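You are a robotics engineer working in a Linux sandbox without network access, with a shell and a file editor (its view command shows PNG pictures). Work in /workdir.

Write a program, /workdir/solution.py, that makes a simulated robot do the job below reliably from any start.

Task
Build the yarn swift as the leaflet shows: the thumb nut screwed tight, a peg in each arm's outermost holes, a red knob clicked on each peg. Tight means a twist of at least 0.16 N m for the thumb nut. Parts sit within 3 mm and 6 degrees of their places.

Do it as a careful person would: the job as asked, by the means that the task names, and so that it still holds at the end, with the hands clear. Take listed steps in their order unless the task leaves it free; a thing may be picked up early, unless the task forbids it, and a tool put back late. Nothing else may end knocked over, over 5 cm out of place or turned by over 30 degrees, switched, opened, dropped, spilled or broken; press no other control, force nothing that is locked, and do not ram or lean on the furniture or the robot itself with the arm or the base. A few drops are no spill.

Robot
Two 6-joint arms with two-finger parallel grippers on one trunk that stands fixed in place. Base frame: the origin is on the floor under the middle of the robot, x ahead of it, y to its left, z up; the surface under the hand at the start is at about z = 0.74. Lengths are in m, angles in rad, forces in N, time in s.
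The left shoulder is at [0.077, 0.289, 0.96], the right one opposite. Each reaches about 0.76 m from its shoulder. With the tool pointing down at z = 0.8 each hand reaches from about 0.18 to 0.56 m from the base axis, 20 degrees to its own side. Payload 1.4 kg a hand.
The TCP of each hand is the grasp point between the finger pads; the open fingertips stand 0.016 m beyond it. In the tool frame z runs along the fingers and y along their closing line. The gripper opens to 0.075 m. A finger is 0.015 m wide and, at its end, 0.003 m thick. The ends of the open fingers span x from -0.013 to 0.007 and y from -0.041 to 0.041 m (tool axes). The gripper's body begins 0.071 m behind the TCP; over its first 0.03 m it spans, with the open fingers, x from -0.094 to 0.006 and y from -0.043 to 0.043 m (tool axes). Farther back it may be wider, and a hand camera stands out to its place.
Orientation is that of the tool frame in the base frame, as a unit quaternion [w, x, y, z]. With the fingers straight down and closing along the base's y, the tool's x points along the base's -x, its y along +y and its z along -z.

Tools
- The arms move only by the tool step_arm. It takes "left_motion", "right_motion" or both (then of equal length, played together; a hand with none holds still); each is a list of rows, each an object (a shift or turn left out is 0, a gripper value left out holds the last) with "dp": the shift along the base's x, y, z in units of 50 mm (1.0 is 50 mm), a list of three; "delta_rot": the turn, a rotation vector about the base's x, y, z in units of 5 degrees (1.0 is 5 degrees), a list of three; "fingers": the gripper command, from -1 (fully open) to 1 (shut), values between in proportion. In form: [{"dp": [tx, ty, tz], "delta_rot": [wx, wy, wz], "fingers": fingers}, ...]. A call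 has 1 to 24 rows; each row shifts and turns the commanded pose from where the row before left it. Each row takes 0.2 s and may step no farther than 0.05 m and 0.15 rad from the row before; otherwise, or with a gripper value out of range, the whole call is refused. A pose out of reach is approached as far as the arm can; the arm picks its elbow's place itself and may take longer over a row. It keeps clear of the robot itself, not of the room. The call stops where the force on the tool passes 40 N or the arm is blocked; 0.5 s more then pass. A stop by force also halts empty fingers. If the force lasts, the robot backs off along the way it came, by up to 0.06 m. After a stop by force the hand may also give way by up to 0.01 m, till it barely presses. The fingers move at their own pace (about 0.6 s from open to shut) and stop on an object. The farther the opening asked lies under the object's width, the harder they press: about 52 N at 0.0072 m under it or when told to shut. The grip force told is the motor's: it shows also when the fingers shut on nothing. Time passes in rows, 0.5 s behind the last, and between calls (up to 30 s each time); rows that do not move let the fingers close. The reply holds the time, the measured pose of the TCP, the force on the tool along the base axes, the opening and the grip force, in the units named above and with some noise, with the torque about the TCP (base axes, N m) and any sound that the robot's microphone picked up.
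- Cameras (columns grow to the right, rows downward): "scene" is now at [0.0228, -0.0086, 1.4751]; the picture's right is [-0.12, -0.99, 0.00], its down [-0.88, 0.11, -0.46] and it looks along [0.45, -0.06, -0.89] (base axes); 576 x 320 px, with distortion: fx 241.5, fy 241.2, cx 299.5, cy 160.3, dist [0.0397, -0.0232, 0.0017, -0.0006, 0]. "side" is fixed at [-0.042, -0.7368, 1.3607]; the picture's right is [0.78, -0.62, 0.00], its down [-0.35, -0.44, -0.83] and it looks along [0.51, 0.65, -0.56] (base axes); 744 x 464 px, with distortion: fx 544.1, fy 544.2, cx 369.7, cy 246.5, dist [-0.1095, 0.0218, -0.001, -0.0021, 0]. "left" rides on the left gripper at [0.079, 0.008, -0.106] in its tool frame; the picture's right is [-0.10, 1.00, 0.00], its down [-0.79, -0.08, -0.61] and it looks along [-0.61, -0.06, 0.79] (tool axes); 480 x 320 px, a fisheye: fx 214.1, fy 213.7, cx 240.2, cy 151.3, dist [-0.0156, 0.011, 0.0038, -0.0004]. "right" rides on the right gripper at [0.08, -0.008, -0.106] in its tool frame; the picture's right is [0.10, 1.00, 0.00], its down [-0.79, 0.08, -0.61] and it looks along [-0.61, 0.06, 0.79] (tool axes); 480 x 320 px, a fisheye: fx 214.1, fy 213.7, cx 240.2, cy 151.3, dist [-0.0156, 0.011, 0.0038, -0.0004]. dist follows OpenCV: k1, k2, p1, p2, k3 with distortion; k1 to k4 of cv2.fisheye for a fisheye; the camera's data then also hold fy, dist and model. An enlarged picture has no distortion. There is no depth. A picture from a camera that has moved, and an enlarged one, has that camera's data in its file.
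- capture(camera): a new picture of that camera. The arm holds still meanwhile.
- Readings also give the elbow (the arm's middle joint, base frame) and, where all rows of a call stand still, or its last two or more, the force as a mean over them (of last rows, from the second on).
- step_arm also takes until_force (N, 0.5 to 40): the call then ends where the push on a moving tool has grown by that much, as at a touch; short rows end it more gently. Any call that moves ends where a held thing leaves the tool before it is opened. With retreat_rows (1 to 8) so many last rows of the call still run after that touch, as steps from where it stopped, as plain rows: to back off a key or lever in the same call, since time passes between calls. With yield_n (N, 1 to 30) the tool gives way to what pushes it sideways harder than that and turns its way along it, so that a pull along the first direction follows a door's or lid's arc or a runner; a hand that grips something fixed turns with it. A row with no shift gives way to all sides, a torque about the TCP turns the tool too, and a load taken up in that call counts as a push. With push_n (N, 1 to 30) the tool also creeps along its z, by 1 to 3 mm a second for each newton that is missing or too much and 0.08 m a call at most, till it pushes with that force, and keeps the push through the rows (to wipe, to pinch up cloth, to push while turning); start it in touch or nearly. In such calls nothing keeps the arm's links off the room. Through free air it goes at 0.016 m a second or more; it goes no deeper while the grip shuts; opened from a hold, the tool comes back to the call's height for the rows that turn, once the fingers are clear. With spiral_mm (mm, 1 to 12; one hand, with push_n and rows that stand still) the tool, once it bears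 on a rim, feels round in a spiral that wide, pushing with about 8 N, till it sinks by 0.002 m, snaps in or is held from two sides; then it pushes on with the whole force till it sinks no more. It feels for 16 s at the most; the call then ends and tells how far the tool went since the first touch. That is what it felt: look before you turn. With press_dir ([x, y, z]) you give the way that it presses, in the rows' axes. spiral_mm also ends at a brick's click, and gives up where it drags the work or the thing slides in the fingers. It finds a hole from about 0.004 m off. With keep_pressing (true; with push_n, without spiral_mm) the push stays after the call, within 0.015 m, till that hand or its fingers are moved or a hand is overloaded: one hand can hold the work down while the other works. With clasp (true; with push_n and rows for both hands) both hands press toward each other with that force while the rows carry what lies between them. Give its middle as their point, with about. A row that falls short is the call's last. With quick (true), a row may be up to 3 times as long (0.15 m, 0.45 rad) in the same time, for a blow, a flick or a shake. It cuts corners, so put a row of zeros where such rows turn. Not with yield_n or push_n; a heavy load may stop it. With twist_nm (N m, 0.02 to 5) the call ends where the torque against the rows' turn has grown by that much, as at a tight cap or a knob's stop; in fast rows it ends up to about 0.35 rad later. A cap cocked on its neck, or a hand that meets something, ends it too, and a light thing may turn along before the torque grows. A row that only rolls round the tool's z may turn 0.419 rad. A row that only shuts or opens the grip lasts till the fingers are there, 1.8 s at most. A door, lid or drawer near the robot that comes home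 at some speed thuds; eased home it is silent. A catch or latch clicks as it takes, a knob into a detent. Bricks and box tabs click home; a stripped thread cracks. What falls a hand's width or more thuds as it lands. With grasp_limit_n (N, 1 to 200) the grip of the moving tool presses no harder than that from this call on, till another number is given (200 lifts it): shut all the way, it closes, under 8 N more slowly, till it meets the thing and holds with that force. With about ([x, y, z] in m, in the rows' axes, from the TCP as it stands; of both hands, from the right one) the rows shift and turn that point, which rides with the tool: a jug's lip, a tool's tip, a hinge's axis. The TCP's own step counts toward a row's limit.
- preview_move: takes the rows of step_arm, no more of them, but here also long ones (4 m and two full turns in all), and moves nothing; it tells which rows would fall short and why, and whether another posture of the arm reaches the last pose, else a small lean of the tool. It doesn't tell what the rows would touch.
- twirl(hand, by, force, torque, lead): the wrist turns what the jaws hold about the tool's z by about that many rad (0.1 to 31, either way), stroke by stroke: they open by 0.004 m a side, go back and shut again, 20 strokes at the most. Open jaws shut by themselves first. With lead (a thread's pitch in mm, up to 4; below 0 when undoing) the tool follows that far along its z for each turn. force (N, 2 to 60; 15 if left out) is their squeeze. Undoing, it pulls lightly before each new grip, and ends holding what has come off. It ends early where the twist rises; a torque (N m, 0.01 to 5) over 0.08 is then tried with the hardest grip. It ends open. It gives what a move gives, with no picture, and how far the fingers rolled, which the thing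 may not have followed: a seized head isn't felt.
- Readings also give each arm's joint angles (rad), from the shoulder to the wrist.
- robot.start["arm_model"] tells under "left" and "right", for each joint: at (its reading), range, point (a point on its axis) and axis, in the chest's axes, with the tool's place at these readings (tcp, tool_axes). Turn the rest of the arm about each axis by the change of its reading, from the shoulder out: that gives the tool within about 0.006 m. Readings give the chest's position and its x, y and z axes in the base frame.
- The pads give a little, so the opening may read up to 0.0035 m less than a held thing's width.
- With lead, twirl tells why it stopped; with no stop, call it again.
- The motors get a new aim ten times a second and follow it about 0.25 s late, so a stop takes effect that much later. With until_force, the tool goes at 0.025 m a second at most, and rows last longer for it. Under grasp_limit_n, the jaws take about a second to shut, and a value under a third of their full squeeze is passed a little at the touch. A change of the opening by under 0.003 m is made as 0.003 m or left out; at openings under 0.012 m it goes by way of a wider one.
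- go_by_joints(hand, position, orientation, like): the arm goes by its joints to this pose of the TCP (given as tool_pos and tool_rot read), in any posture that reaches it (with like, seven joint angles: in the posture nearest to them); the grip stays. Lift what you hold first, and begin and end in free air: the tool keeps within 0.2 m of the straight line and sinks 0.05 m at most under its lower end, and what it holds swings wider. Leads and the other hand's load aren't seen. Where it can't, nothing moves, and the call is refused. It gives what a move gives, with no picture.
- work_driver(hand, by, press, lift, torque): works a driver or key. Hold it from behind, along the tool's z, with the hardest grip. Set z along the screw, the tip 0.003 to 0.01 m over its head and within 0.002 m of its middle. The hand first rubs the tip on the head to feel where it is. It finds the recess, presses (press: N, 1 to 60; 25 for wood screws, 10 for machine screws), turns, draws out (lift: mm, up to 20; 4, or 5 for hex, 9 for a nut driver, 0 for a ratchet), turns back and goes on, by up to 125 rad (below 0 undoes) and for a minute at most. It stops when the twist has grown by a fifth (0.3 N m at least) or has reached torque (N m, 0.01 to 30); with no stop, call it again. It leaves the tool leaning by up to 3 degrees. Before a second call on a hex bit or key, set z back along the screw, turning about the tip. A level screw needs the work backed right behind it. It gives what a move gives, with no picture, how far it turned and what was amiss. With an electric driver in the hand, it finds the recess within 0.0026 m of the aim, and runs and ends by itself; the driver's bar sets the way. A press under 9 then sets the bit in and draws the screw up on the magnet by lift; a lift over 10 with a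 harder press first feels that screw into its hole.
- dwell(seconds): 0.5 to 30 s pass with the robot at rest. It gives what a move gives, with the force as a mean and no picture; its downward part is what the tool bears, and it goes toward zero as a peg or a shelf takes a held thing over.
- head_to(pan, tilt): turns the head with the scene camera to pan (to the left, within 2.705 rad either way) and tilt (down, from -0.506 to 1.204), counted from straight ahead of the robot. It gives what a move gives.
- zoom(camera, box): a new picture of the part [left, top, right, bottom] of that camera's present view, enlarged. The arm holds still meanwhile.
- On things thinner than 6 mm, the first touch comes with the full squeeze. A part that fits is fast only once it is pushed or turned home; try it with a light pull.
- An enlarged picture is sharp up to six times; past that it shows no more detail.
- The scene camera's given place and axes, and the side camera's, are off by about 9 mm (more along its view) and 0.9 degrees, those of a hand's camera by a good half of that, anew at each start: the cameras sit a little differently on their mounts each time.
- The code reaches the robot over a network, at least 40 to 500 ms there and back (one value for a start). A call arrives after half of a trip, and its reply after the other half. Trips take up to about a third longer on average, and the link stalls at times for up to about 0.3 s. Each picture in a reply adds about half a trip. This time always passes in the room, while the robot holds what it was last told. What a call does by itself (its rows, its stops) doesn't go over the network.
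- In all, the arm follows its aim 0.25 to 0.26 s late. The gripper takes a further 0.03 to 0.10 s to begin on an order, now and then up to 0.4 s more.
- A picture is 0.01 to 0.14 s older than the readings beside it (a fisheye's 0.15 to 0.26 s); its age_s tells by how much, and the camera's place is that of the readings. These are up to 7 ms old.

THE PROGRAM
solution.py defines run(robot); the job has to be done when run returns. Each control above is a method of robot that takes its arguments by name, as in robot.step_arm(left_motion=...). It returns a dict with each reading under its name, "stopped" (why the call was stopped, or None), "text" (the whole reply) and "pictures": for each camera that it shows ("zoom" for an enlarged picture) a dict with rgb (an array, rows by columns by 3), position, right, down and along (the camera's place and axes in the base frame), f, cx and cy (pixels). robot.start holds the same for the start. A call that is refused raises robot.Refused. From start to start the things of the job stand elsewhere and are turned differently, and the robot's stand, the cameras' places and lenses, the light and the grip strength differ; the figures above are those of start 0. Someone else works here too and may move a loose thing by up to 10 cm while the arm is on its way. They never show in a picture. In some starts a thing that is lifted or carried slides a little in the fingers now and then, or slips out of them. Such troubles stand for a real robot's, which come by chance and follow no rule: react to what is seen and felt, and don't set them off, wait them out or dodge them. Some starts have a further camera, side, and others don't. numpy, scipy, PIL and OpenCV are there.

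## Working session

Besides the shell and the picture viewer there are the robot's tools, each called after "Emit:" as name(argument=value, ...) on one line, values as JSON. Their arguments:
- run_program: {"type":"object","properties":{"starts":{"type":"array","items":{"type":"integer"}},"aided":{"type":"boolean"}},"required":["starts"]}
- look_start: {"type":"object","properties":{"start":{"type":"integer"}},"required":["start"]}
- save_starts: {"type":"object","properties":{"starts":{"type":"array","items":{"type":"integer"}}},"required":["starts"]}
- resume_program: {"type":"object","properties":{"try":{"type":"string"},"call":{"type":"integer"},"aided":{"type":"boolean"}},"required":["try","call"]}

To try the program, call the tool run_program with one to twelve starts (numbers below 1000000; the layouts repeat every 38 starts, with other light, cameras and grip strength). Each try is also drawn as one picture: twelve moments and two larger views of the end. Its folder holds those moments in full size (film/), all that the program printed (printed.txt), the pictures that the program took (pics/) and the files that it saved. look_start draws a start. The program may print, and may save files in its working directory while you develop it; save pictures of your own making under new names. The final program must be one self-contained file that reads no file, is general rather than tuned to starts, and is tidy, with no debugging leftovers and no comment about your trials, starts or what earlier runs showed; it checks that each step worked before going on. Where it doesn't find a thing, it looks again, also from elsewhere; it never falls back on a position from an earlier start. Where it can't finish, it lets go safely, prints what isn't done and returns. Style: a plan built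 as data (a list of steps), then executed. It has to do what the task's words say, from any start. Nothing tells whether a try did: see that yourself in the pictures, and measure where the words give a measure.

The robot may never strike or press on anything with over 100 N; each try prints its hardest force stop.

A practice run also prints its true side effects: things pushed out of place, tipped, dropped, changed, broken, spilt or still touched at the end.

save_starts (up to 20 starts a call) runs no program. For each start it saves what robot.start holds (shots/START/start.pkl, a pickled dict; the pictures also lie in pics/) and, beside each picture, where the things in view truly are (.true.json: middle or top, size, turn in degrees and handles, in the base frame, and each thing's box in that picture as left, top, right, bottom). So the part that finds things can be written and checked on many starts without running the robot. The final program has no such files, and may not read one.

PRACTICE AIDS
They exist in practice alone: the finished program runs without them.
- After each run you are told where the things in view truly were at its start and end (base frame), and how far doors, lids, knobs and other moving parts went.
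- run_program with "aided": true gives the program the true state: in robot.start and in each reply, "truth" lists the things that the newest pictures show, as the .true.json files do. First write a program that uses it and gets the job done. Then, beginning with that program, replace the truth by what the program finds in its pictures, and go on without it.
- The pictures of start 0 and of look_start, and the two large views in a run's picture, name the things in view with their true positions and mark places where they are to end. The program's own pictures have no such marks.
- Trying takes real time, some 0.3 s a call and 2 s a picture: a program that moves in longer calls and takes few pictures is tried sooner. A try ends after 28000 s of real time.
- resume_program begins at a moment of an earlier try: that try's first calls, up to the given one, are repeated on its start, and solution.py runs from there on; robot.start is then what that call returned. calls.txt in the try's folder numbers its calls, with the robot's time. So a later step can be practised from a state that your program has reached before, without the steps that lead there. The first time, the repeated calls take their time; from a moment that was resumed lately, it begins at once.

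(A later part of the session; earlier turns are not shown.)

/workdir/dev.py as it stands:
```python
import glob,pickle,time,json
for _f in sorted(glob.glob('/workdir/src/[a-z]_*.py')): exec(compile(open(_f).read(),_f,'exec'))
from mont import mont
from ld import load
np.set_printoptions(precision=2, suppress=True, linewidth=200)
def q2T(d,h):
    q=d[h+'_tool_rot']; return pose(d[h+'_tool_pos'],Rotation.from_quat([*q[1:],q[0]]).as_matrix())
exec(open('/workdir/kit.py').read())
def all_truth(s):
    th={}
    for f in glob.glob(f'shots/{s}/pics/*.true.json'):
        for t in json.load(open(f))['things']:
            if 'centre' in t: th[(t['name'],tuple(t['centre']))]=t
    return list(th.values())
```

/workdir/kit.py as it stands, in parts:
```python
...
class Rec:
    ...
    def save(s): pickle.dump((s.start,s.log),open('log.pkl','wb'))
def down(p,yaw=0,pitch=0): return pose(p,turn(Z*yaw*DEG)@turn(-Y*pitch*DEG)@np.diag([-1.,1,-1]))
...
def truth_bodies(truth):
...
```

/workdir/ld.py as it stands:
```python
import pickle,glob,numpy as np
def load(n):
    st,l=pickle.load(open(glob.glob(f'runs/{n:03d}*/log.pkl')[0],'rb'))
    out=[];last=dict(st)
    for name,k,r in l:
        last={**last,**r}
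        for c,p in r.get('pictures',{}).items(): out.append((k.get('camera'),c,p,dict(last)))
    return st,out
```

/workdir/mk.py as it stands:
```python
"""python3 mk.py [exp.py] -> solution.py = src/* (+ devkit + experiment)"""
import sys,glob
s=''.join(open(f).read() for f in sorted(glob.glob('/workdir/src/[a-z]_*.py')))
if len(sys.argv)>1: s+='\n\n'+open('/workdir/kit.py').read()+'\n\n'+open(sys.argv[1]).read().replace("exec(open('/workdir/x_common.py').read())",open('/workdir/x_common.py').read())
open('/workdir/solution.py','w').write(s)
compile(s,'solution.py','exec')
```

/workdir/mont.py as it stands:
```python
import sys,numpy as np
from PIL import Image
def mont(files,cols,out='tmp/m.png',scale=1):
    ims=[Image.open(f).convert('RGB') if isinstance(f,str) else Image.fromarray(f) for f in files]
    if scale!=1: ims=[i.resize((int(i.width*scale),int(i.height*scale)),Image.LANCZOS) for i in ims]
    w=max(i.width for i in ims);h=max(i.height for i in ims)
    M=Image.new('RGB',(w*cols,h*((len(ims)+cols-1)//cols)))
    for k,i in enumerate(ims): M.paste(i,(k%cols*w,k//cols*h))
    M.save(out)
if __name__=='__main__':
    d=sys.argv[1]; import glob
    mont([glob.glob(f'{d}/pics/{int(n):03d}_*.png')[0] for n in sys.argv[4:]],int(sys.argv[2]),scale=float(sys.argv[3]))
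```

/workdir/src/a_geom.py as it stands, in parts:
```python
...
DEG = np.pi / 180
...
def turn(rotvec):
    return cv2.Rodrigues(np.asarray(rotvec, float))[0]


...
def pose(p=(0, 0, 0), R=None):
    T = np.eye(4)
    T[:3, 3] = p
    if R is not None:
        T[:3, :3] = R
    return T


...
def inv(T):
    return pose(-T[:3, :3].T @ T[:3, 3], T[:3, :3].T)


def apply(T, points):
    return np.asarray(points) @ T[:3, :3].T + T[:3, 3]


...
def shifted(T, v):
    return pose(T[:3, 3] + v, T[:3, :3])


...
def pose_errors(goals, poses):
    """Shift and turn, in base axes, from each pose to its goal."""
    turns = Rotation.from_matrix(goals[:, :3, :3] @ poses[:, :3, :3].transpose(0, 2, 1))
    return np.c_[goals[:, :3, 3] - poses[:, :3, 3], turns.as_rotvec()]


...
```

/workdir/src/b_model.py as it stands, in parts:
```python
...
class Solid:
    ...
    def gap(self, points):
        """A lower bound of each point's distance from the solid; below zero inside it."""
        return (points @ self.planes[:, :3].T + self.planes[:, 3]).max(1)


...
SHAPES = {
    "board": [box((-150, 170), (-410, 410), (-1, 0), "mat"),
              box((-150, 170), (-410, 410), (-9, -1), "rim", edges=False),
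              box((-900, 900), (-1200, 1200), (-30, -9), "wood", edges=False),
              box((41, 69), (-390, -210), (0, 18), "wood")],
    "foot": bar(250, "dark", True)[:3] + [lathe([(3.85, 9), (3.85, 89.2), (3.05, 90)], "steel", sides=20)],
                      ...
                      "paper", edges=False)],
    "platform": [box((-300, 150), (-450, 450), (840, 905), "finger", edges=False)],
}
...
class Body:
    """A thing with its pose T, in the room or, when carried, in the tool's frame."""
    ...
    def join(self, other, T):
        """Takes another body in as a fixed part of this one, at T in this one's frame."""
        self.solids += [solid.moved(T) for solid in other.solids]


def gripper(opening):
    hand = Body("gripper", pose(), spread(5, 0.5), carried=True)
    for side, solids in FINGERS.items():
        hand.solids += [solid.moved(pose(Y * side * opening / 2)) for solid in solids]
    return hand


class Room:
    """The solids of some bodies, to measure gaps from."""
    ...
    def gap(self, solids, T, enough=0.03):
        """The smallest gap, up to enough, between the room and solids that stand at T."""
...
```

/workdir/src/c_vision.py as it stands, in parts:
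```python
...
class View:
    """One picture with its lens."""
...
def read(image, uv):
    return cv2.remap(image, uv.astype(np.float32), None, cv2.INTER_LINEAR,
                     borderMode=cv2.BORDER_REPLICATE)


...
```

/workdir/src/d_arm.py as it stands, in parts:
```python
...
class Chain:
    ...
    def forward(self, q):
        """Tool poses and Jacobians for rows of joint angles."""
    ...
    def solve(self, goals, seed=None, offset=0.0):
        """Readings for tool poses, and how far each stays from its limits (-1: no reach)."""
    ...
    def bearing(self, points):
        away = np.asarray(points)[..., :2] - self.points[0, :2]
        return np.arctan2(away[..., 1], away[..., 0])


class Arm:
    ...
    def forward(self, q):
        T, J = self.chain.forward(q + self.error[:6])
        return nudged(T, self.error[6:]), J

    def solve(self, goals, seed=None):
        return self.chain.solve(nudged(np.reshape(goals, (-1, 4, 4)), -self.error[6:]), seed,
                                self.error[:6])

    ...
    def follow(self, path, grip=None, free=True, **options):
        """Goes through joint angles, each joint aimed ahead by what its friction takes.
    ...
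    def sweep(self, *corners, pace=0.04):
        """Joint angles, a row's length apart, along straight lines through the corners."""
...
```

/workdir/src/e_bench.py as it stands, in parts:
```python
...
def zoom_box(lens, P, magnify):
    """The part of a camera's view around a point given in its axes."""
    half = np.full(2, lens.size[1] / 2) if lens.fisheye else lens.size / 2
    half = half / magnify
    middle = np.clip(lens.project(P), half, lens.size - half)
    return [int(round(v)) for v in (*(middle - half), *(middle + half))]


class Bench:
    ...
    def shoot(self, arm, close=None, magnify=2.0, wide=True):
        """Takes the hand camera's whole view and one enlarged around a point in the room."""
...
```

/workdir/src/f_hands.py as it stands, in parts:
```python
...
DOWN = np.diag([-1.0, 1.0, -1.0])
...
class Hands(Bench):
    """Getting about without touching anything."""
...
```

View /workdir/tmp/m.png

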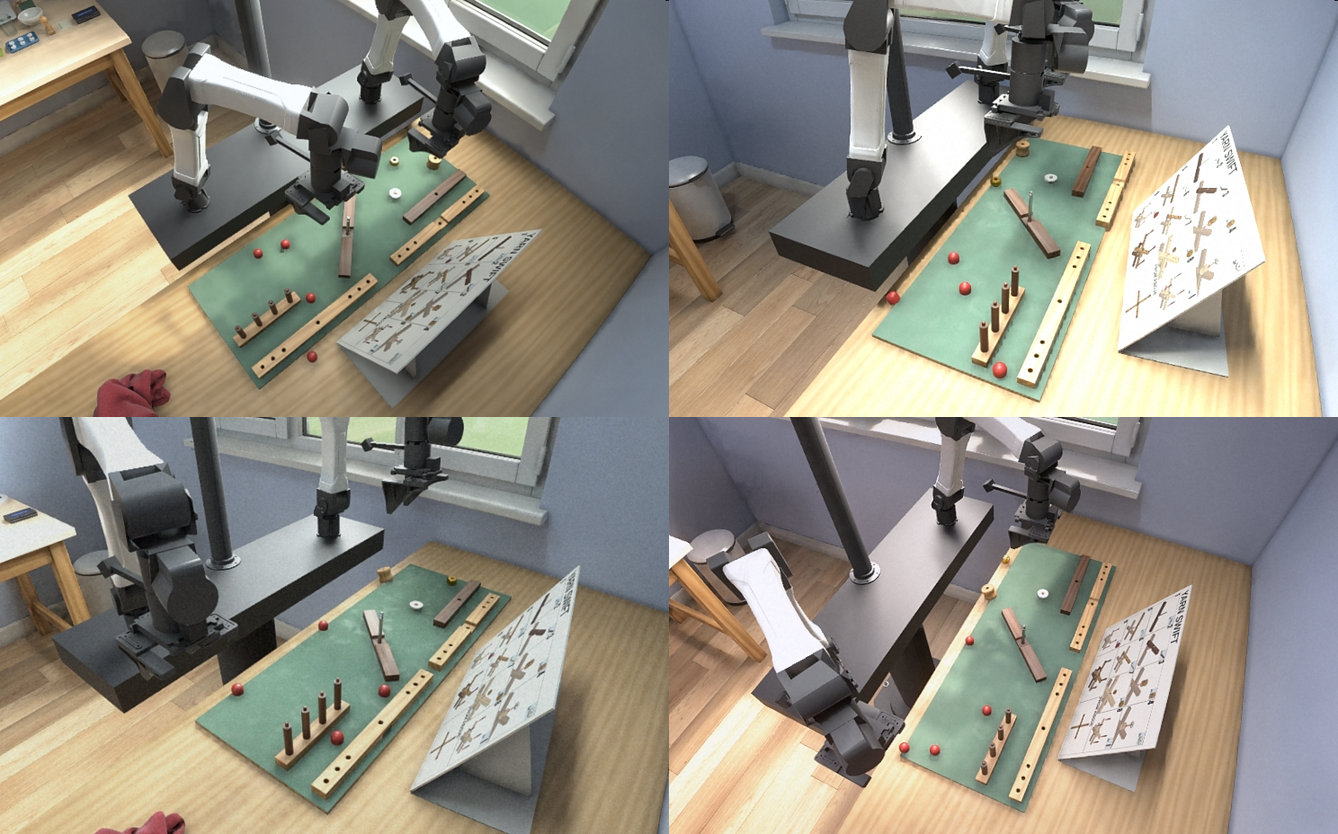

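```bash
cd /workdir
cat > t9.py <<'E'
exec(open('dev.py').read())
for s in range(20):
    th=all_truth(s); w=[t for t in th if t['name']=='thrust washer']
    o=np.array(w[0]['centre'])+[.01,-.19,0]; o[2]=.749
    out=[]
    for t in th:
        if 'yaw' not in t: continue
        c=np.round((np.array(t['centre'])-o)*1000).astype(int); n=t['name'].split()[-1]
        if n in('knob','nut','spacer'): out.append('%s%d,%d%s%s'%(n[0],c[0],c[1],'' if c[2] in(9,10,17) else 'z%d'%c[2],'t%d'%t['tilt'] if t['tilt'] else ''))
        if n=='arm' and (abs(c[0]-140)>2 or abs(abs(c[1])-215)>2): out.append('ARM%s y%d t%d'%(c,t['yaw'],t['tilt']))
        if t['name']=='cross foot' and abs(c[:2]-[70,275]).max()>2: out.append('CF%s'%c)
    print(s,np.round(o[:2],3),' '.join(sorted(out)))
E
python3 t9.py
cat > e5.py <<'E'
def run(robot):
    r=Rec(robot); b=Hands(r); L,R=b.arms['left'],b.arms['right']
    try:
        for a,y in((L,.36),(R,-.38)): a.follow(a.sweep(a.solve(down((.25,y,1.02),np.degrees(a.chain.bearing((.25,y,1)))))[0][0]))
        r.head_to(pan=-0.05,tilt=1.0); x=r.capture(camera='scene'); v=View(x['pictures']['scene']); b.bodies=truth_bodies(x['truth']+robot.start['truth']); o=b.bodies[0].p
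        for dy in(.23,-.23): r.zoom(camera='scene',box=zoom_box(v,apply(inv(v.T),o+[0,dy,0]),2.6))
        for a,s in((L,1),(R,-1)):
            a.follow(a.sweep(a.solve(down((max(.3,o[0]-.1),o[1]+s*.22,.93),s*-70))[0][0])); b.shoot(a,apply(a.T,[0,0,-.005]),1.6)
    finally: r.save()
E
python3 mk.py e5.py
```

```text
0 [ 0.48 -0.08] k-141,-353 k-168,-135z1 k-18,-146 k31,-421z5t28 n-80,167 s-168,120z13t15
1 [ 0.43 -0.08] k-160,-260z6t30 k-83,-223 k17,-330 k20,-129 n-131,192 s-169,260z13t15
2 [0.43 0.02] k-128,-345 k-129,-59 k-42,-424z1 k82,-144 n-144,207 s-65,140
3 [ 0.48 -0.13] k-29,-375 k19,-383 k3,-327 k71,-188 n-2,352 s-98,233
4 [ 0.39 -0.13] k-129,-78 k-147,-363 k-4,-231 k-42,-337 n-72,270 s-140,267
5 [ 0.43 -0.13] k-117,-403 k-121,-211 k-163,-340z1 k-17,-360 n-105,147 s-97,244
6 [0.43 0.02] k-139,-51 k-147,-390 k-7,-223 k-77,-365 n-172,288z5t90 s-162,129z14t21
7 [ 0.34 -0.03] k-106,-218 k-82,-147 k190,-273z1 k78,-188 n-96,272 s-15,361
8 [0.39 0.07] ARM[138 179   9] y91 t0 k-141,-306 k-145,-24 k94,-285 k95,-130 n7,368 s-159,276z15t24
9 [ 0.39 -0.03] k-103,-234 k-142,6 k-38,-153 k-42,-430z1 n-66,350 s1,309
10 [ 0.48 -0.03] k-103,-220 k-139,-398 k-141,-336 k-55,-365 n-168,-28z0 s4,339
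11 [ 0.39 -0.08] k-160,-42z6t31 k2,-197 k44,-145 k98,-269 n-145,288 s-159,130z15t24
12 [0.43 0.07] k-137,-36 k-48,-275 k-91,-226 k30,-141 n-137,174 s-130,300
13 [0.48 0.07] k-147,-123 k-162,-80z5t27 k-85,-390 k76,-125 n-19,264 s-110,295
14 [ 0.43 -0.08] k-105,-149 k-122,-273 k-159,-327z6t34 k11,-268 n-27,297 s-163,242z13t19
15 [0.39 0.02] k-142,41 k-58,-153 k57,-171 k94,-328 n-131,246 s-149,181
16 [ 0.48 -0.08] k-120,-390 k-133,6 k10,-299 k60,-420z6t31 n-134,101 s-125,174
17 [0.48 0.02] k-142,-370 k-160,-266z6t29 k-74,-249 k59,-130 n-123,271 s-163,87z14t19
18 [ 0.39 -0.03] k-18,-165 k-42,-262 k-78,-138 k60,-127 n-71,269 s-17,343
19 [ 0.34 -0.08] ARM[162 235   9] y-91 t0 k-103,-182 k-161,-324z5t28 k-42,-249 k92,-388 n-137,116 s-131,297
```

Emit:
run_program(starts=[0,3,6,7,8,19], aided=true)

```text
start 0: the program ran to its end; ended at 14 s after 12 calls; force stops 0; side effects: none; picture: runs/026_start0/film.png
truly, at the start (base frame, m): cross foot middle [0.555, 0.195, 0.758], turned -88.0 degrees; swift spacer middle [0.317, 0.04, 0.762], turned -148.0 degrees; thrust washer middle [0.475, 0.11, 0.76], turned -90.0 degrees; swift arm middle [0.625, 0.135, 0.758], turned -90.0 degrees; swift arm middle [0.625, -0.295, 0.758], turned -90.0 degrees; swift peg middle [0.54, -0.313, 0.796], turned -90.0 degrees; swift peg middle [0.54, -0.358, 0.796], turned -90.0 degrees; swift peg middle [0.54, -0.403, 0.796], turned -90.0 degrees; swift peg middle [0.54, -0.448, 0.796], turned -90.0 degrees; thumb nut middle [0.405, 0.087, 0.758], turned 165.0 degrees; peg knob middle [0.516, -0.501, 0.754], turned -147.0 degrees; peg knob middle [0.467, -0.226, 0.759], turned 30.0 degrees; peg knob middle [0.344, -0.433, 0.759], turned -117.0 degrees; peg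 knob middle [0.317, -0.215, 0.75], turned 20.0 degrees; swift foot middle [0.485, -0.08, 0.794], turned -45.0 degrees; swift project board middle [0.495, -0.08, 0.753], turned -90.0 degrees
truly, at the end (base frame, m): cross foot middle [0.555, 0.195, 0.758], turned -88.0 degrees; swift spacer middle [0.317, 0.04, 0.762], turned -148.0 degrees; thrust washer middle [0.475, 0.11, 0.76], turned -90.0 degrees; swift arm middle [0.625, 0.135, 0.758], turned -90.0 degrees; swift arm middle [0.625, -0.295, 0.758], turned -90.0 degrees; swift peg middle [0.54, -0.313, 0.796], turned -90.0 degrees; swift peg middle [0.54, -0.358, 0.796], turned -90.0 degrees; swift peg middle [0.54, -0.403, 0.796], turned -90.0 degrees; swift peg middle [0.54, -0.448, 0.796], turned -90.0 degrees; thumb nut middle [0.405, 0.087, 0.758], turned 165.0 degrees; peg knob middle [0.516, -0.501, 0.754], turned -147.0 degrees; peg knob middle [0.467, -0.226, 0.759], turned 30.0 degrees; peg knob middle [0.344, -0.433, 0.759], turned -117.0 degrees; peg knob middle [0.317, -0.215, 0.75], turned 20.0 degrees; swift foot middle [0.485, -0.08, 0.794], turned -45.0 degrees; swift project board middle [0.495, -0.08, 0.753], turned -90.0 degrees

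start 3: the program ran to its end; ended at 13 s after 12 calls; force stops 0; side effects: none; picture: runs/026_start3/film.png
truly, at the start (base frame, m): cross foot middle [0.555, 0.145, 0.758], turned -88.0 degrees; swift spacer middle [0.387, 0.103, 0.766], turned -34.0 degrees; thrust washer middle [0.475, 0.06, 0.76], turned -90.0 degrees; swift arm middle [0.625, 0.085, 0.758], turned -90.0 degrees; swift arm middle [0.625, -0.345, 0.758], turned -90.0 degrees; swift peg middle [0.54, -0.363, 0.796], turned -90.0 degrees; swift peg middle [0.54, -0.408, 0.796], turned -90.0 degrees; swift peg middle [0.54, -0.453, 0.796], turned -90.0 degrees; swift peg middle [0.54, -0.498, 0.796], turned -90.0 degrees; thumb nut middle [0.483, 0.222, 0.758], turned 75.0 degrees; peg knob middle [0.556, -0.318, 0.759], turned 123.0 degrees; peg knob middle [0.456, -0.505, 0.759], turned -114.0 degrees; peg knob middle [0.504, -0.513, 0.759], turned 120.0 degrees; peg knob middle [0.488, -0.457, 0.759], turned -42.0 degrees
truly, at the end (base frame, m): cross foot middle [0.555, 0.145, 0.758], turned -88.0 degrees; swift spacer middle [0.387, 0.103, 0.766], turned -34.0 degrees; thrust washer middle [0.475, 0.06, 0.76], turned -90.0 degrees; swift arm middle [0.625, 0.085, 0.758], turned -90.0 degrees; swift arm middle [0.625, -0.345, 0.758], turned -90.0 degrees; swift peg middle [0.54, -0.363, 0.796], turned -90.0 degrees; swift peg middle [0.54, -0.408, 0.796], turned -90.0 degrees; swift peg middle [0.54, -0.453, 0.796], turned -90.0 degrees; swift peg middle [0.54, -0.498, 0.796], turned -90.0 degrees; thumb nut middle [0.483, 0.222, 0.758], turned 75.0 degrees; peg knob middle [0.556, -0.318, 0.759], turned 123.0 degrees; peg knob middle [0.456, -0.505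, 0.759], turned -114.0 degrees; peg knob middle [0.504, -0.513, 0.759], turned 120.0 degrees; peg knob middle [0.488, -0.457, 0.759], turned -42.0 degrees; swift foot middle [0.485, -0.13, 0.794], turned -45.0 degrees; swift project board middle [0.495, -0.13, 0.753], turned -90.0 degrees

start 6: the program ran to its end; ended at 12 s after 12 calls; force stops 0; side effects: none; picture: runs/026_start6/film.png
truly, at the start (base frame, m): cross foot middle [0.505, 0.295, 0.758], turned -88.0 degrees; swift spacer middle [0.273, 0.149, 0.763], turned -121.0 degrees; thrust washer middle [0.425, 0.21, 0.76], turned -90.0 degrees; swift arm middle [0.575, 0.235, 0.758], turned -90.0 degrees; swift arm middle [0.575, -0.195, 0.758], turned -90.0 degrees; swift peg middle [0.49, -0.213, 0.796], turned -90.0 degrees; swift peg middle [0.49, -0.258, 0.796], turned -90.0 degrees; swift peg middle [0.49, -0.303, 0.796], turned -90.0 degrees; swift peg middle [0.49, -0.348, 0.796], turned -90.0 degrees; thumb nut middle [0.263, 0.308, 0.754], turned 91.0 degrees; peg knob middle [0.288, -0.37, 0.759], turned 97.0 degrees; peg knob middle [0.428, -0.203, 0.759], turned -29.0 degrees; peg knob middle [0.358, -0.345, 0.759], turned 177.0 degrees; peg knob middle [0.296, -0.031, 0.759], turned -19.0 degrees; swift foot middle [0.435, 0.02, 0.794], turned -45.0 degrees; swift project board middle [0.445, 0.02, 0.753], turned -90.0 degrees
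truly, at the end (base frame, m): cross foot middle [0.505, 0.295, 0.758], turned -88.0 degrees; swift spacer middle [0.273, 0.149, 0.763], turned -121.0 degrees; thrust washer middle [0.425, 0.21, 0.76], turned -90.0 degrees; swift arm middle [0.575, 0.235, 0.758], turned -90.0 degrees; swift arm middle [0.575, -0.195, 0.758], turned -90.0 degrees; swift peg middle [0.49, -0.213, 0.796], turned -90.0 degrees; swift peg middle [0.49, -0.258, 0.796], turned -90.0 degrees; swift peg middle [0.49, -0.303, 0.796], turned -90.0 degrees; swift peg middle [0.49, -0.348, 0.796], turned -90.0 degrees; thumb nut middle [0.263, 0.308, 0.754], turned 91.0 degrees; peg knob middle [0.288, -0.37, 0.759], turned 97.0 degrees; peg knob middle [0.428, -0.203, 0.759], turned -29.0 degrees; peg knob middle [0.358, -0.345, 0.759], turned 177.0 degrees; peg knob middle [0.296, -0.031, 0.759], turned -19.0 degrees; swift foot middle [0.435, 0.02, 0.794], turned -45.0 degrees; swift project board middle [0.445, 0.02, 0.753], turned -90.0 degrees

start 7: the program ran to its end; ended at 17 s after 12 calls; force stops 0; side effects: none; picture: runs/026_start7/film.png
truly, at the start (base frame, m): cross foot middle [0.405, 0.245, 0.758], turned -88.0 degrees; swift spacer middle [0.32, 0.331, 0.766], turned -127.0 degrees; thrust washer middle [0.325, 0.16, 0.76], turned -90.0 degrees; swift arm middle [0.475, 0.185, 0.758], turned -90.0 degrees; swift arm middle [0.475, -0.245, 0.758], turned -90.0 degrees; swift peg middle [0.39, -0.262, 0.796], turned -90.0 degrees; swift peg middle [0.39, -0.307, 0.796], turned -90.0 degrees; swift peg middle [0.39, -0.352, 0.796], turned -90.0 degrees; swift peg middle [0.39, -0.397, 0.796], turned -90.0 degrees; thumb nut middle [0.239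, 0.242, 0.758], turned -170.0 degrees; peg knob middle [0.525, -0.303, 0.75], turned 87.0 degrees; peg knob middle [0.413, -0.218, 0.759], turned 14.0 degrees; peg knob middle [0.229, -0.248, 0.759], turned 38.0 degrees; peg knob middle [0.253, -0.177, 0.759], turned -149.0 degrees; swift foot middle [0.335, -0.03, 0.794], turned -45.0 degrees; swift project board middle [0.345, -0.03, 0.753], turned -90.0 degrees
truly, at the end (base frame, m): cross foot middle [0.405, 0.245, 0.758], turned -88.0 degrees; swift spacer middle [0.32, 0.331, 0.766], turned -127.0 degrees; thrust washer middle [0.325, 0.16, 0.76], turned -90.0 degrees; swift arm middle [0.475, 0.185, 0.758], turned -90.0 degrees; swift arm middle [0.475, -0.245, 0.758], turned -90.0 degrees; swift peg middle [0.39, -0.262, 0.796], turned -90.0 degrees; swift peg middle [0.39, -0.307, 0.796], turned -90.0 degrees; swift peg middle [0.39, -0.352, 0.796], turned -90.0 degrees; swift peg middle [0.39, -0.397, 0.796], turned -90.0 degrees; thumb nut middle [0.239, 0.242, 0.758], turned -170.0 degrees; peg knob middle [0.525, -0.303, 0.75], turned 87.0 degrees; peg knob middle [0.413, -0.218, 0.759], turned 14.0 degrees; peg knob middle [0.229, -0.248, 0.759], turned 38.0 degrees; peg knob middle [0.253, -0.177, 0.759], turned -149.0 degrees; swift foot middle [0.335, -0.03, 0.794], turned -45.0 degrees; swift project board middle [0.345, -0.03, 0.753], turned -90.0 degrees

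start 8: the program ran to its end; ended at 13 s after 12 calls; force stops 0; side effects: none; picture: runs/026_start8/film.png
truly, at the start (base frame, m): cross foot middle [0.455, 0.345, 0.758], turned -88.0 degrees; swift spacer middle [0.226, 0.346, 0.764], turned 123.0 degrees; thrust washer middle [0.375, 0.26, 0.76], turned -90.0 degrees; swift arm middle [0.523, 0.249, 0.758], turned 91.0 degrees; swift arm middle [0.525, -0.145, 0.758], turned -90.0 degrees; swift peg middle [0.44, -0.163, 0.796], turned -90.0 degrees; swift peg middle [0.44, -0.208, 0.796], turned -90.0 degrees; swift peg middle [0.44, -0.253, 0.796], turned -90.0 degrees; swift peg middle [0.44, -0.298, 0.796], turned -90.0 degrees; thumb nut middle [0.392, 0.438, 0.758], turned 156.0 degrees; peg knob middle [0.244, -0.236, 0.759], turned -130.0 degrees; peg knob middle [0.24, 0.046, 0.759], turned 48.0 degrees; peg knob middle [0.48, -0.06, 0.759], turned 136.0 degrees; peg knob middle [0.479, -0.215, 0.759], turned 42.0 degrees; red jumper middle [0.433, -0.599, 0.767], its own corners (two of the hem, then the upper outer ends) [[0.442, -0.506, 0.745], [0.485, -0.711, 0.742], [0.422, -0.62, 0.741], [0.41, -0.607, 0.741]], the middle of its top edge [0.505, -0.624, 0.742], 15% lying open; swift foot middle [0.385, 0.07, 0.794], turned -45.0 degrees
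truly, at the end (base frame, m): cross foot middle [0.455, 0.345, 0.758], turned -88.0 degrees; swift spacer middle [0.226, 0.346, 0.764], turned 123.0 degrees; thrust washer middle [0.375, 0.26, 0.76], turned -90.0 degrees; swift arm middle [0.523, 0.249, 0.758], turned 91.0 degrees; swift arm middle [0.525, -0.145, 0.758], turned -90.0 degrees; swift peg middle [0.44, -0.163, 0.796], turned -90.0 degrees; swift peg middle [0.44, -0.208, 0.796], turned -90.0 degrees; swift peg middle [0.44, -0.253, 0.796], turned -90.0 degrees; swift peg middle [0.44, -0.298, 0.796], turned -90.0 degrees; thumb nut middle [0.392, 0.438, 0.758], turned 156.0 degrees; peg knob middle [0.244, -0.236, 0.759], turned -130.0 degrees; peg knob middle [0.24, 0.046, 0.759], turned 48.0 degrees; peg knob middle [0.48, -0.06, 0.759], turned 136.0 degrees; peg knob middle [0.479, -0.215, 0.759], turned 42.0 degrees; swift foot middle [0.385, 0.07, 0.794], turned -45.0 degrees; swift project board middle [0.395, 0.07, 0.753], turned -90.0 degrees

start 19: the program ran to its end; ended at 17 s after 12 calls; force stops 0; side effects: none; picture: runs/026_start19/film.png
truly, at the start (base frame, m): cross foot middle [0.405, 0.195, 0.758], turned -88.0 degrees; swift spacer middle [0.204, 0.217, 0.766], turned -108.0 degrees; thrust washer middle [0.325, 0.11, 0.76], turned -90.0 degrees; swift arm middle [0.497, 0.155, 0.758], turned -91.0 degrees; swift arm middle [0.475, -0.295, 0.758], turned -90.0 degrees; swift peg middle [0.39, -0.313, 0.796], turned -90.0 degrees; swift peg middle [0.39, -0.358, 0.796], turned -90.0 degrees; swift peg middle [0.39, -0.403, 0.796], turned -90.0 degrees; swift peg middle [0.39, -0.448, 0.796], turned -90.0 degrees; thumb nut middle [0.198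, 0.036, 0.758], turned -103.0 degrees; peg knob middle [0.427, -0.468, 0.759], turned 136.0 degrees; peg knob middle [0.232, -0.262, 0.759], turned 58.0 degrees; peg knob middle [0.293, -0.329, 0.759], turned -37.0 degrees; peg knob middle [0.174, -0.404, 0.754], turned -58.0 degrees; swift foot middle [0.335, -0.08, 0.794], turned -45.0 degrees; swift project board middle [0.345, -0.08, 0.753], turned -90.0 degrees
truly, at the end (base frame, m): cross foot middle [0.405, 0.195, 0.758], turned -88.0 degrees; swift spacer middle [0.204, 0.217, 0.766], turned -108.0 degrees; thrust washer middle [0.325, 0.11, 0.76], turned -90.0 degrees; swift arm middle [0.497, 0.155, 0.758], turned -91.0 degrees; swift arm middle [0.475, -0.295, 0.758], turned -90.0 degrees; swift peg middle [0.39, -0.313, 0.796], turned -90.0 degrees; swift peg middle [0.39, -0.358, 0.796], turned -90.0 degrees; swift peg middle [0.39, -0.403, 0.796], turned -90.0 degrees; swift peg middle [0.39, -0.448, 0.796], turned -90.0 degrees; thumb nut middle [0.198, 0.036, 0.758], turned -103.0 degrees; peg knob middle [0.427, -0.468, 0.759], turned 136.0 degrees; peg knob middle [0.232, -0.262, 0.759], turned 58.0 degrees; peg knob middle [0.293, -0.329, 0.759], turned -37.0 degrees; peg knob middle [0.174, -0.404, 0.754], turned -58.0 degrees; swift foot middle [0.335, -0.08, 0.794], turned -45.0 degrees; swift project board middle [0.345, -0.08, 0.753], turned -90.0 degrees
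```

```bash
cd /workdir; ls -d runs/* | tail -6; stat -c '%y %n' runs/0{26,27,28,29,30,31}*/printed.txt
```

```text
runs/026_start0
runs/026_start19
runs/026_start3
runs/026_start6
runs/026_start7
runs/026_start8
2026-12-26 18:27:48.233094678 +0000 runs/026_start0/printed.txt
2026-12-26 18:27:32.178989525 +0000 runs/026_start19/printed.txt
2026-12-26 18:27:47.630412730 +0000 runs/026_start3/printed.txt
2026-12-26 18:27:32.630038518 +0000 runs/026_start6/printed.txt
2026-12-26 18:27:32.390149866 +0000 runs/026_start7/printed.txt
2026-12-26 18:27:33.202412121 +0000 runs/026_start8/printed.txtstat: cannot statx 'runs/027*/printed.txt': No such file or directory
stat: cannot statx 'runs/028*/printed.txt': No such file or directory
stat: cannot statx 'runs/029*/printed.txt': No such file or directory
stat: cannot statx 'runs/030*/printed.txt': No such file or directory
stat: cannot statx 'runs/031*/printed.txt': No such file or directory
```

```bash
cd /workdir; python3 - <<'E'
from mont import mont
import glob
from PIL import Image
import numpy as np
rows=[]
for s in (7,19,3):
    f=sorted(glob.glob(f'runs/026_start{s}/pics/0*.png')); f=[x for x in f if '/000_' not in x]
    ims=[Image.open(x).convert('RGB') for x in f]
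    if s==7: print([i.size for i in ims])
    ims=[ims[k] for k in (0,1,3,5)]
    rows.append(np.hstack([np.array(i.resize((int(i.width*240/i.height),240),Image.LANCZOS)) for i in ims]))
Image.fromarray(np.vstack(rows)).save('tmp/m.png')
E
```

```text
[(576, 320), (576, 320), (576, 320), (480, 320), (480, 480), (480, 320), (480, 480)]
```

View /workdir/tmp/m.png

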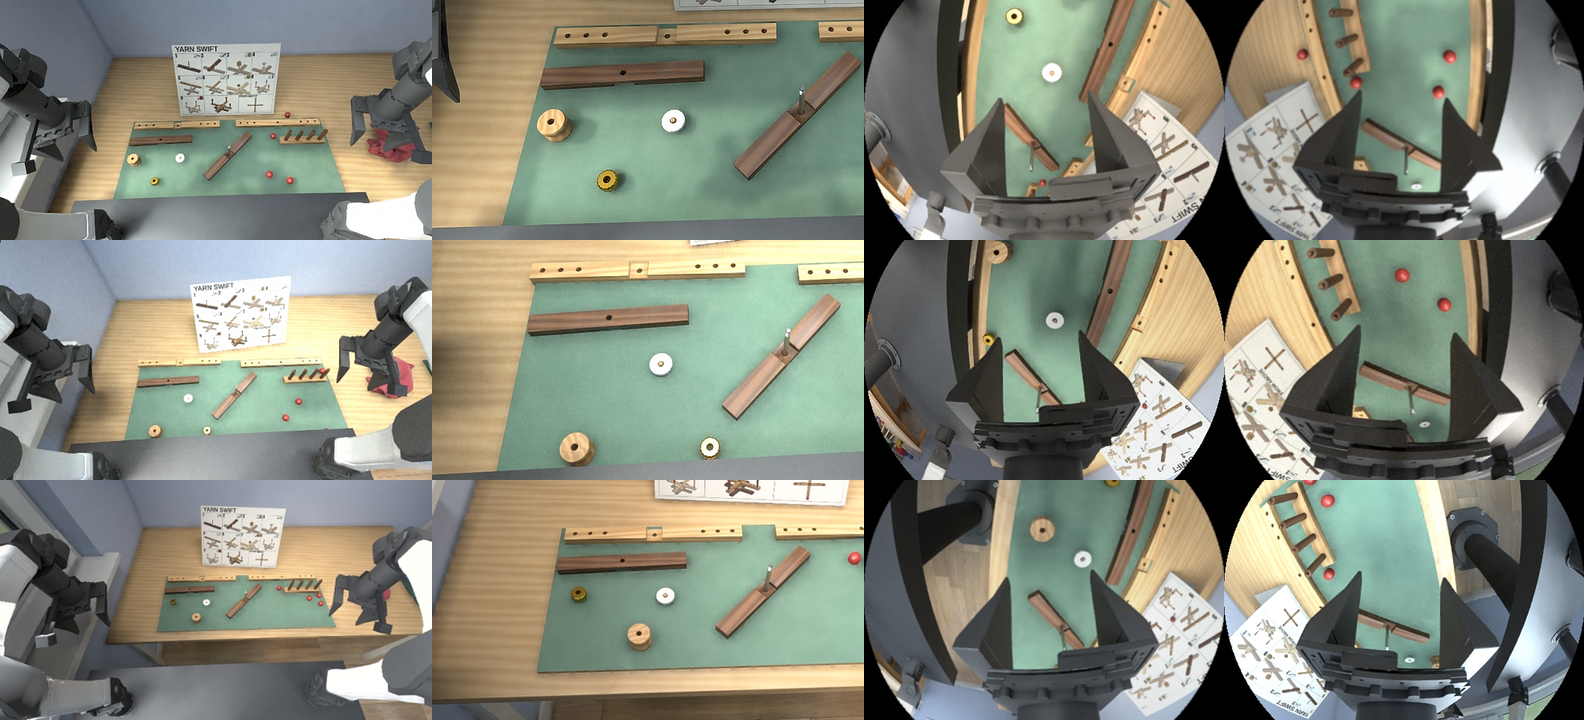

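```bash
cd /workdir && cat > e5.py <<'E'
def run(robot):
    r=Rec(robot); b=Hands(r); L,R=b.arms['left'],b.arms['right']; rng=np.random.default_rng(1); out=[]
    try:
        for a,y in((L,.36),(R,-.38)): a.follow(a.sweep(a.solve(down((.25,y,1.02),np.degrees(a.chain.bearing((.25,y,1)))))[0][0]))
        a=R
        while len(out)<350:
            p=np.array([rng.uniform(.16,.27),rng.uniform(-.52,.1),rng.choice([.765,.765,.8,.85])]); 
            T=pose(p,turn(Y*rng.uniform(-15,40)*DEG)@turn(X*rng.uniform(-20,20)*DEG)@turn(Z*(a.chain.bearing(p)+rng.uniform(-110,110)*DEG))@DOWN)
            q,m=a.solve(T); 
            if m[0]<.06: continue
            hi=shifted(T,np.array([.1,0,.06])); qh,m=a.solve(hi)
            if m[0]<.03: continue
            P=a.chain.forward(np.array([a.aim,(a.aim+qh[0])/2,qh[0],q[0]]))[0]
            rows=[{'dp':(e[:3]/.05).tolist(),'delta_rot':(e[3:]/5/DEG).tolist(),'fingers':0} for e in pose_errors(P[1:],P[:-1])]
            x=robot.preview_move(right_motion=rows); out.append((T,q[0],x['text']))
            if len(out)<4: print(x['text'][:600])
        pickle.dump(out,open('prev.pkl','wb'))
    finally: r.save()
E
python3 mk.py e5.py
```

```text
(no output)
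```

Emit:
run_program(starts=[19], aided=true)

```text
start 19: the program ran to its end; ended at 102 s after 352 calls; force stops 0; side effects: none; picture: runs/027_start19/film.png
truly, at the start (base frame, m): cross foot middle [0.405, 0.195, 0.758], turned -88.0 degrees; swift spacer middle [0.204, 0.217, 0.766], turned -108.0 degrees; thrust washer middle [0.325, 0.11, 0.76], turned -90.0 degrees; swift arm middle [0.497, 0.155, 0.758], turned -91.0 degrees; swift arm middle [0.475, -0.295, 0.758], turned -90.0 degrees; swift peg middle [0.39, -0.313, 0.796], turned -90.0 degrees; swift peg middle [0.39, -0.358, 0.796], turned -90.0 degrees; swift peg middle [0.39, -0.403, 0.796], turned -90.0 degrees; swift peg middle [0.39, -0.448, 0.796], turned -90.0 degrees; thumb nut middle [0.198, 0.036, 0.758], turned -103.0 degrees; peg knob middle [0.427, -0.468, 0.759], turned 136.0 degrees; peg knob middle [0.232, -0.262, 0.759], turned 58.0 degrees; peg knob middle [0.293, -0.329, 0.759], turned -37.0 degrees; peg knob middle [0.174, -0.404, 0.754], turned -58.0 degrees; swift foot middle [0.335, -0.08, 0.794], turned -45.0 degrees; swift project board middle [0.345, -0.08, 0.753], turned -90.0 degrees
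truly, at the end (base frame, m): cross foot middle [0.405, 0.195, 0.758], turned -88.0 degrees; swift spacer middle [0.204, 0.217, 0.766], turned -108.0 degrees; thrust washer middle [0.325, 0.11, 0.76], turned -90.0 degrees; swift arm middle [0.497, 0.155, 0.758], turned -91.0 degrees; swift arm middle [0.475, -0.295, 0.758], turned -90.0 degrees; swift peg middle [0.39, -0.313, 0.796], turned -90.0 degrees; swift peg middle [0.39, -0.358, 0.796], turned -90.0 degrees; swift peg middle [0.39, -0.403, 0.796], turned -90.0 degrees; swift peg middle [0.39, -0.448, 0.796], turned -90.0 degrees; thumb nut middle [0.198, 0.036, 0.758], turned -103.0 degrees; peg knob middle [0.427, -0.468, 0.759], turned 136.0 degrees; peg knob middle [0.232, -0.262, 0.759], turned 58.0 degrees; peg knob middle [0.293, -0.329, 0.759], turned -37.0 degrees; peg knob middle [0.174, -0.404, 0.754], turned -58.0 degrees; swift foot middle [0.335, -0.08, 0.794], turned -45.0 degrees; swift project board middle [0.345, -0.08, 0.753], turned -90.0 degrees
every row is in reach
right hand would fall short: row 3 (row 3: the arm would meet the robot's body; short by 0.007 m and 0.0 rad; no clear posture reaches the last pose from here; it does with the tool turned by [-0.017, 0.262, 0.0] rad about the base axes)
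right hand would fall short: row 3 (row 3: the arm would meet the robot's body; short by 0.005 m and 0.0 rad; no clear posture reaches the last pose from here)
```

```bash
cd /workdir && sed -i 's/box((-300, 150), (-450, 450), (840, 905)/box((-80, 157), (-432, 432), (805, 865)/' src/b_model.py && cat > t9.py <<'E'
exec(open('dev.py').read())
import re,collections
D=pickle.load(open('runs/027_start19/prev.pkl','rb'))
print(collections.Counter(re.sub(r'[-\d.]+','#',t)[:90] for _,_,t in D))
room=Room([Body('platform',pose())])
rows=[]
for T,q,t in D:
    g=gripper(.0375).solids; m=re.search(r'row 3: .*?short by ([\d.]+) m',t)
    rows.append([float(m.group(1))*1000 if m else 0]+[room.gap(s,T,.08)*1000 for s in (g[2:],g[:1],g[1:2],SHAPES['camera'])]+list(T[:3,3]*1000)+[q[5]/DEG,q[1],q[2]])
rows=np.array(rows); bad=rows[:,0]>0; print(bad.sum())
mn=rows[:,1:5].min(1)
for lo,hi in((-99,-10),(-10,0),(0,5),(5,10),(10,15),(15,20),(20,25),(25,30),(30,40),(40,99)):
    k=(mn>=lo)&(mn<hi); print(lo,hi,k.sum(),bad[k].sum())
np.set_printoptions(precision=1)
print(rows[bad&(mn>12)][:25]); print(rows[~bad&(mn<8)][:20])
E
python3 t9.py
```

```text
Counter({'every row is in reach': 212, "right hand would fall short: row # (row #: the arm would meet the robot's body; short by #": 138})
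138
-99 -10 92 79
-10 0 35 26
0 5 20 9
5 10 22 8
10 15 31 11
15 20 16 4
20 25 22 0
25 30 25 0
30 40 27 0
40 99 60 1
[[   7.    17.3   13.5   30.6   30.4  219.2 -315.6  765.    68.2    0.1    2.7]
 [   5.    14.4   35.6   69.7   72.   204.3 -393.9  850.    32.9    0.     2.4]
 [   4.    18.6   18.8   52.8   20.6  202.9   84.3  765.   -10.9    1.     1.3]
 [   4.    15.2   42.7   76.4   75.7  199.6 -122.3  850.    -2.     0.3    2.1]
 [   4.    19.3   20.8   49.7   80.   207.9 -344.   800.   101.7    0.2    2.5]
 [   7.    16.7   21.9   56.3   29.1  193.3 -234.   765.    76.     0.5    2.4]
 [   9.    16.9   13.2   31.8   31.7  211.5 -419.   765.    56.2    0.2    2.6]
 [  11.    14.    28.8   66.8   42.7  199.2  -55.4  800.   -35.9    0.7    1.8]
 [  10.    14.3   15.8   52.1   22.8  192.8 -292.1  765.    58.4    0.5    2.5]
 [  12.    12.7   12.8   43.    41.5  197.  -404.   800.   -74.3    0.3    2.5]
 [   6.    16.4   14.7   43.    80.   223.3 -445.5  800.   105.     0.1    2.5]
 [  21.    45.3   42.2   80.    46.4  236.5 -264.1  850.    -1.6   -0.3    2.6]]
[[   0.    47.4   52.5   74.1   -3.6  214.9 -256.8  765.    -7.7    0.5    2.4]
 [   0.    39.9   36.8   73.3    3.1  216.7 -331.7  765.   -17.     0.4    2.5]
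 [   0.    35.2   27.9   67.6   -3.6  249.4   52.9  765.    14.6    0.9    1.5]
 [   0.    37.6   46.9   80.     7.4  199.3   65.8  765.    52.4    0.9    1.7]
 [   0.    42.9   40.2   59.5  -21.8  212.5 -280.8  765.    17.7    0.2    2.6]
 [   0.    19.3   15.7   51.7  -11.6  221.9   19.3  765.    26.8    0.9    1.4]
 [   0.    80.    80.    80.     4.2  260.7 -422.5  765.    -6.5    0.4    2.3]
 [   0.    20.4   20.8   62.    -5.7  206.7 -188.4  765.    -5.7    0.3    2.4]
 [   0.    18.9   12.7   28.   -24.1  167.6 -464.3  765.     7.8    0.3    2.5]
 [   0.    52.    41.9   80.   -11.2  250.4 -311.1  765.    24.9    0.2    2.6]
 [   0.    16.8   23.    61.5    4.5  177.9 -304.5  765.    -6.7    0.4    2.5]
 [   0.    67.7   64.9   80.    -2.7  239.2 -437.6  765.   -18.3    0.4    2.3]
 [   0.     7.2   40.8   76.2   80.   209.   -67.3  850.   -90.6    0.1    2.3]
 [   0.    49.1   38.    80.   -10.7  248.5 -343.2  765.   -45.7    0.2    2.5]
 [   0.    36.7   30.7   77.     7.9  230.7  -23.   765.    79.5    0.5    2.2]
 [   0.    18.    11.7   47.9   -4.6  217.1 -363.5  765.   -73.     0.2    2.7]
 [   0.    48.8   42.5   80.    -9.8  261.4  -35.5  765.    29.2    0.7    1.8]
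 [   0.    72.1   71.8   80.   -10.9  251.1 -340.4  765.    -9.     0.3    2.5]
 [   0.     3.5    2.5   35.1   26.6  182.5 -435.1  800.    26.1    0.2    2.4]
 [   0.    72.4   65.6   76.   -16.4  253.9 -426.9  765.   -31.6    0.4    2.3]]
```

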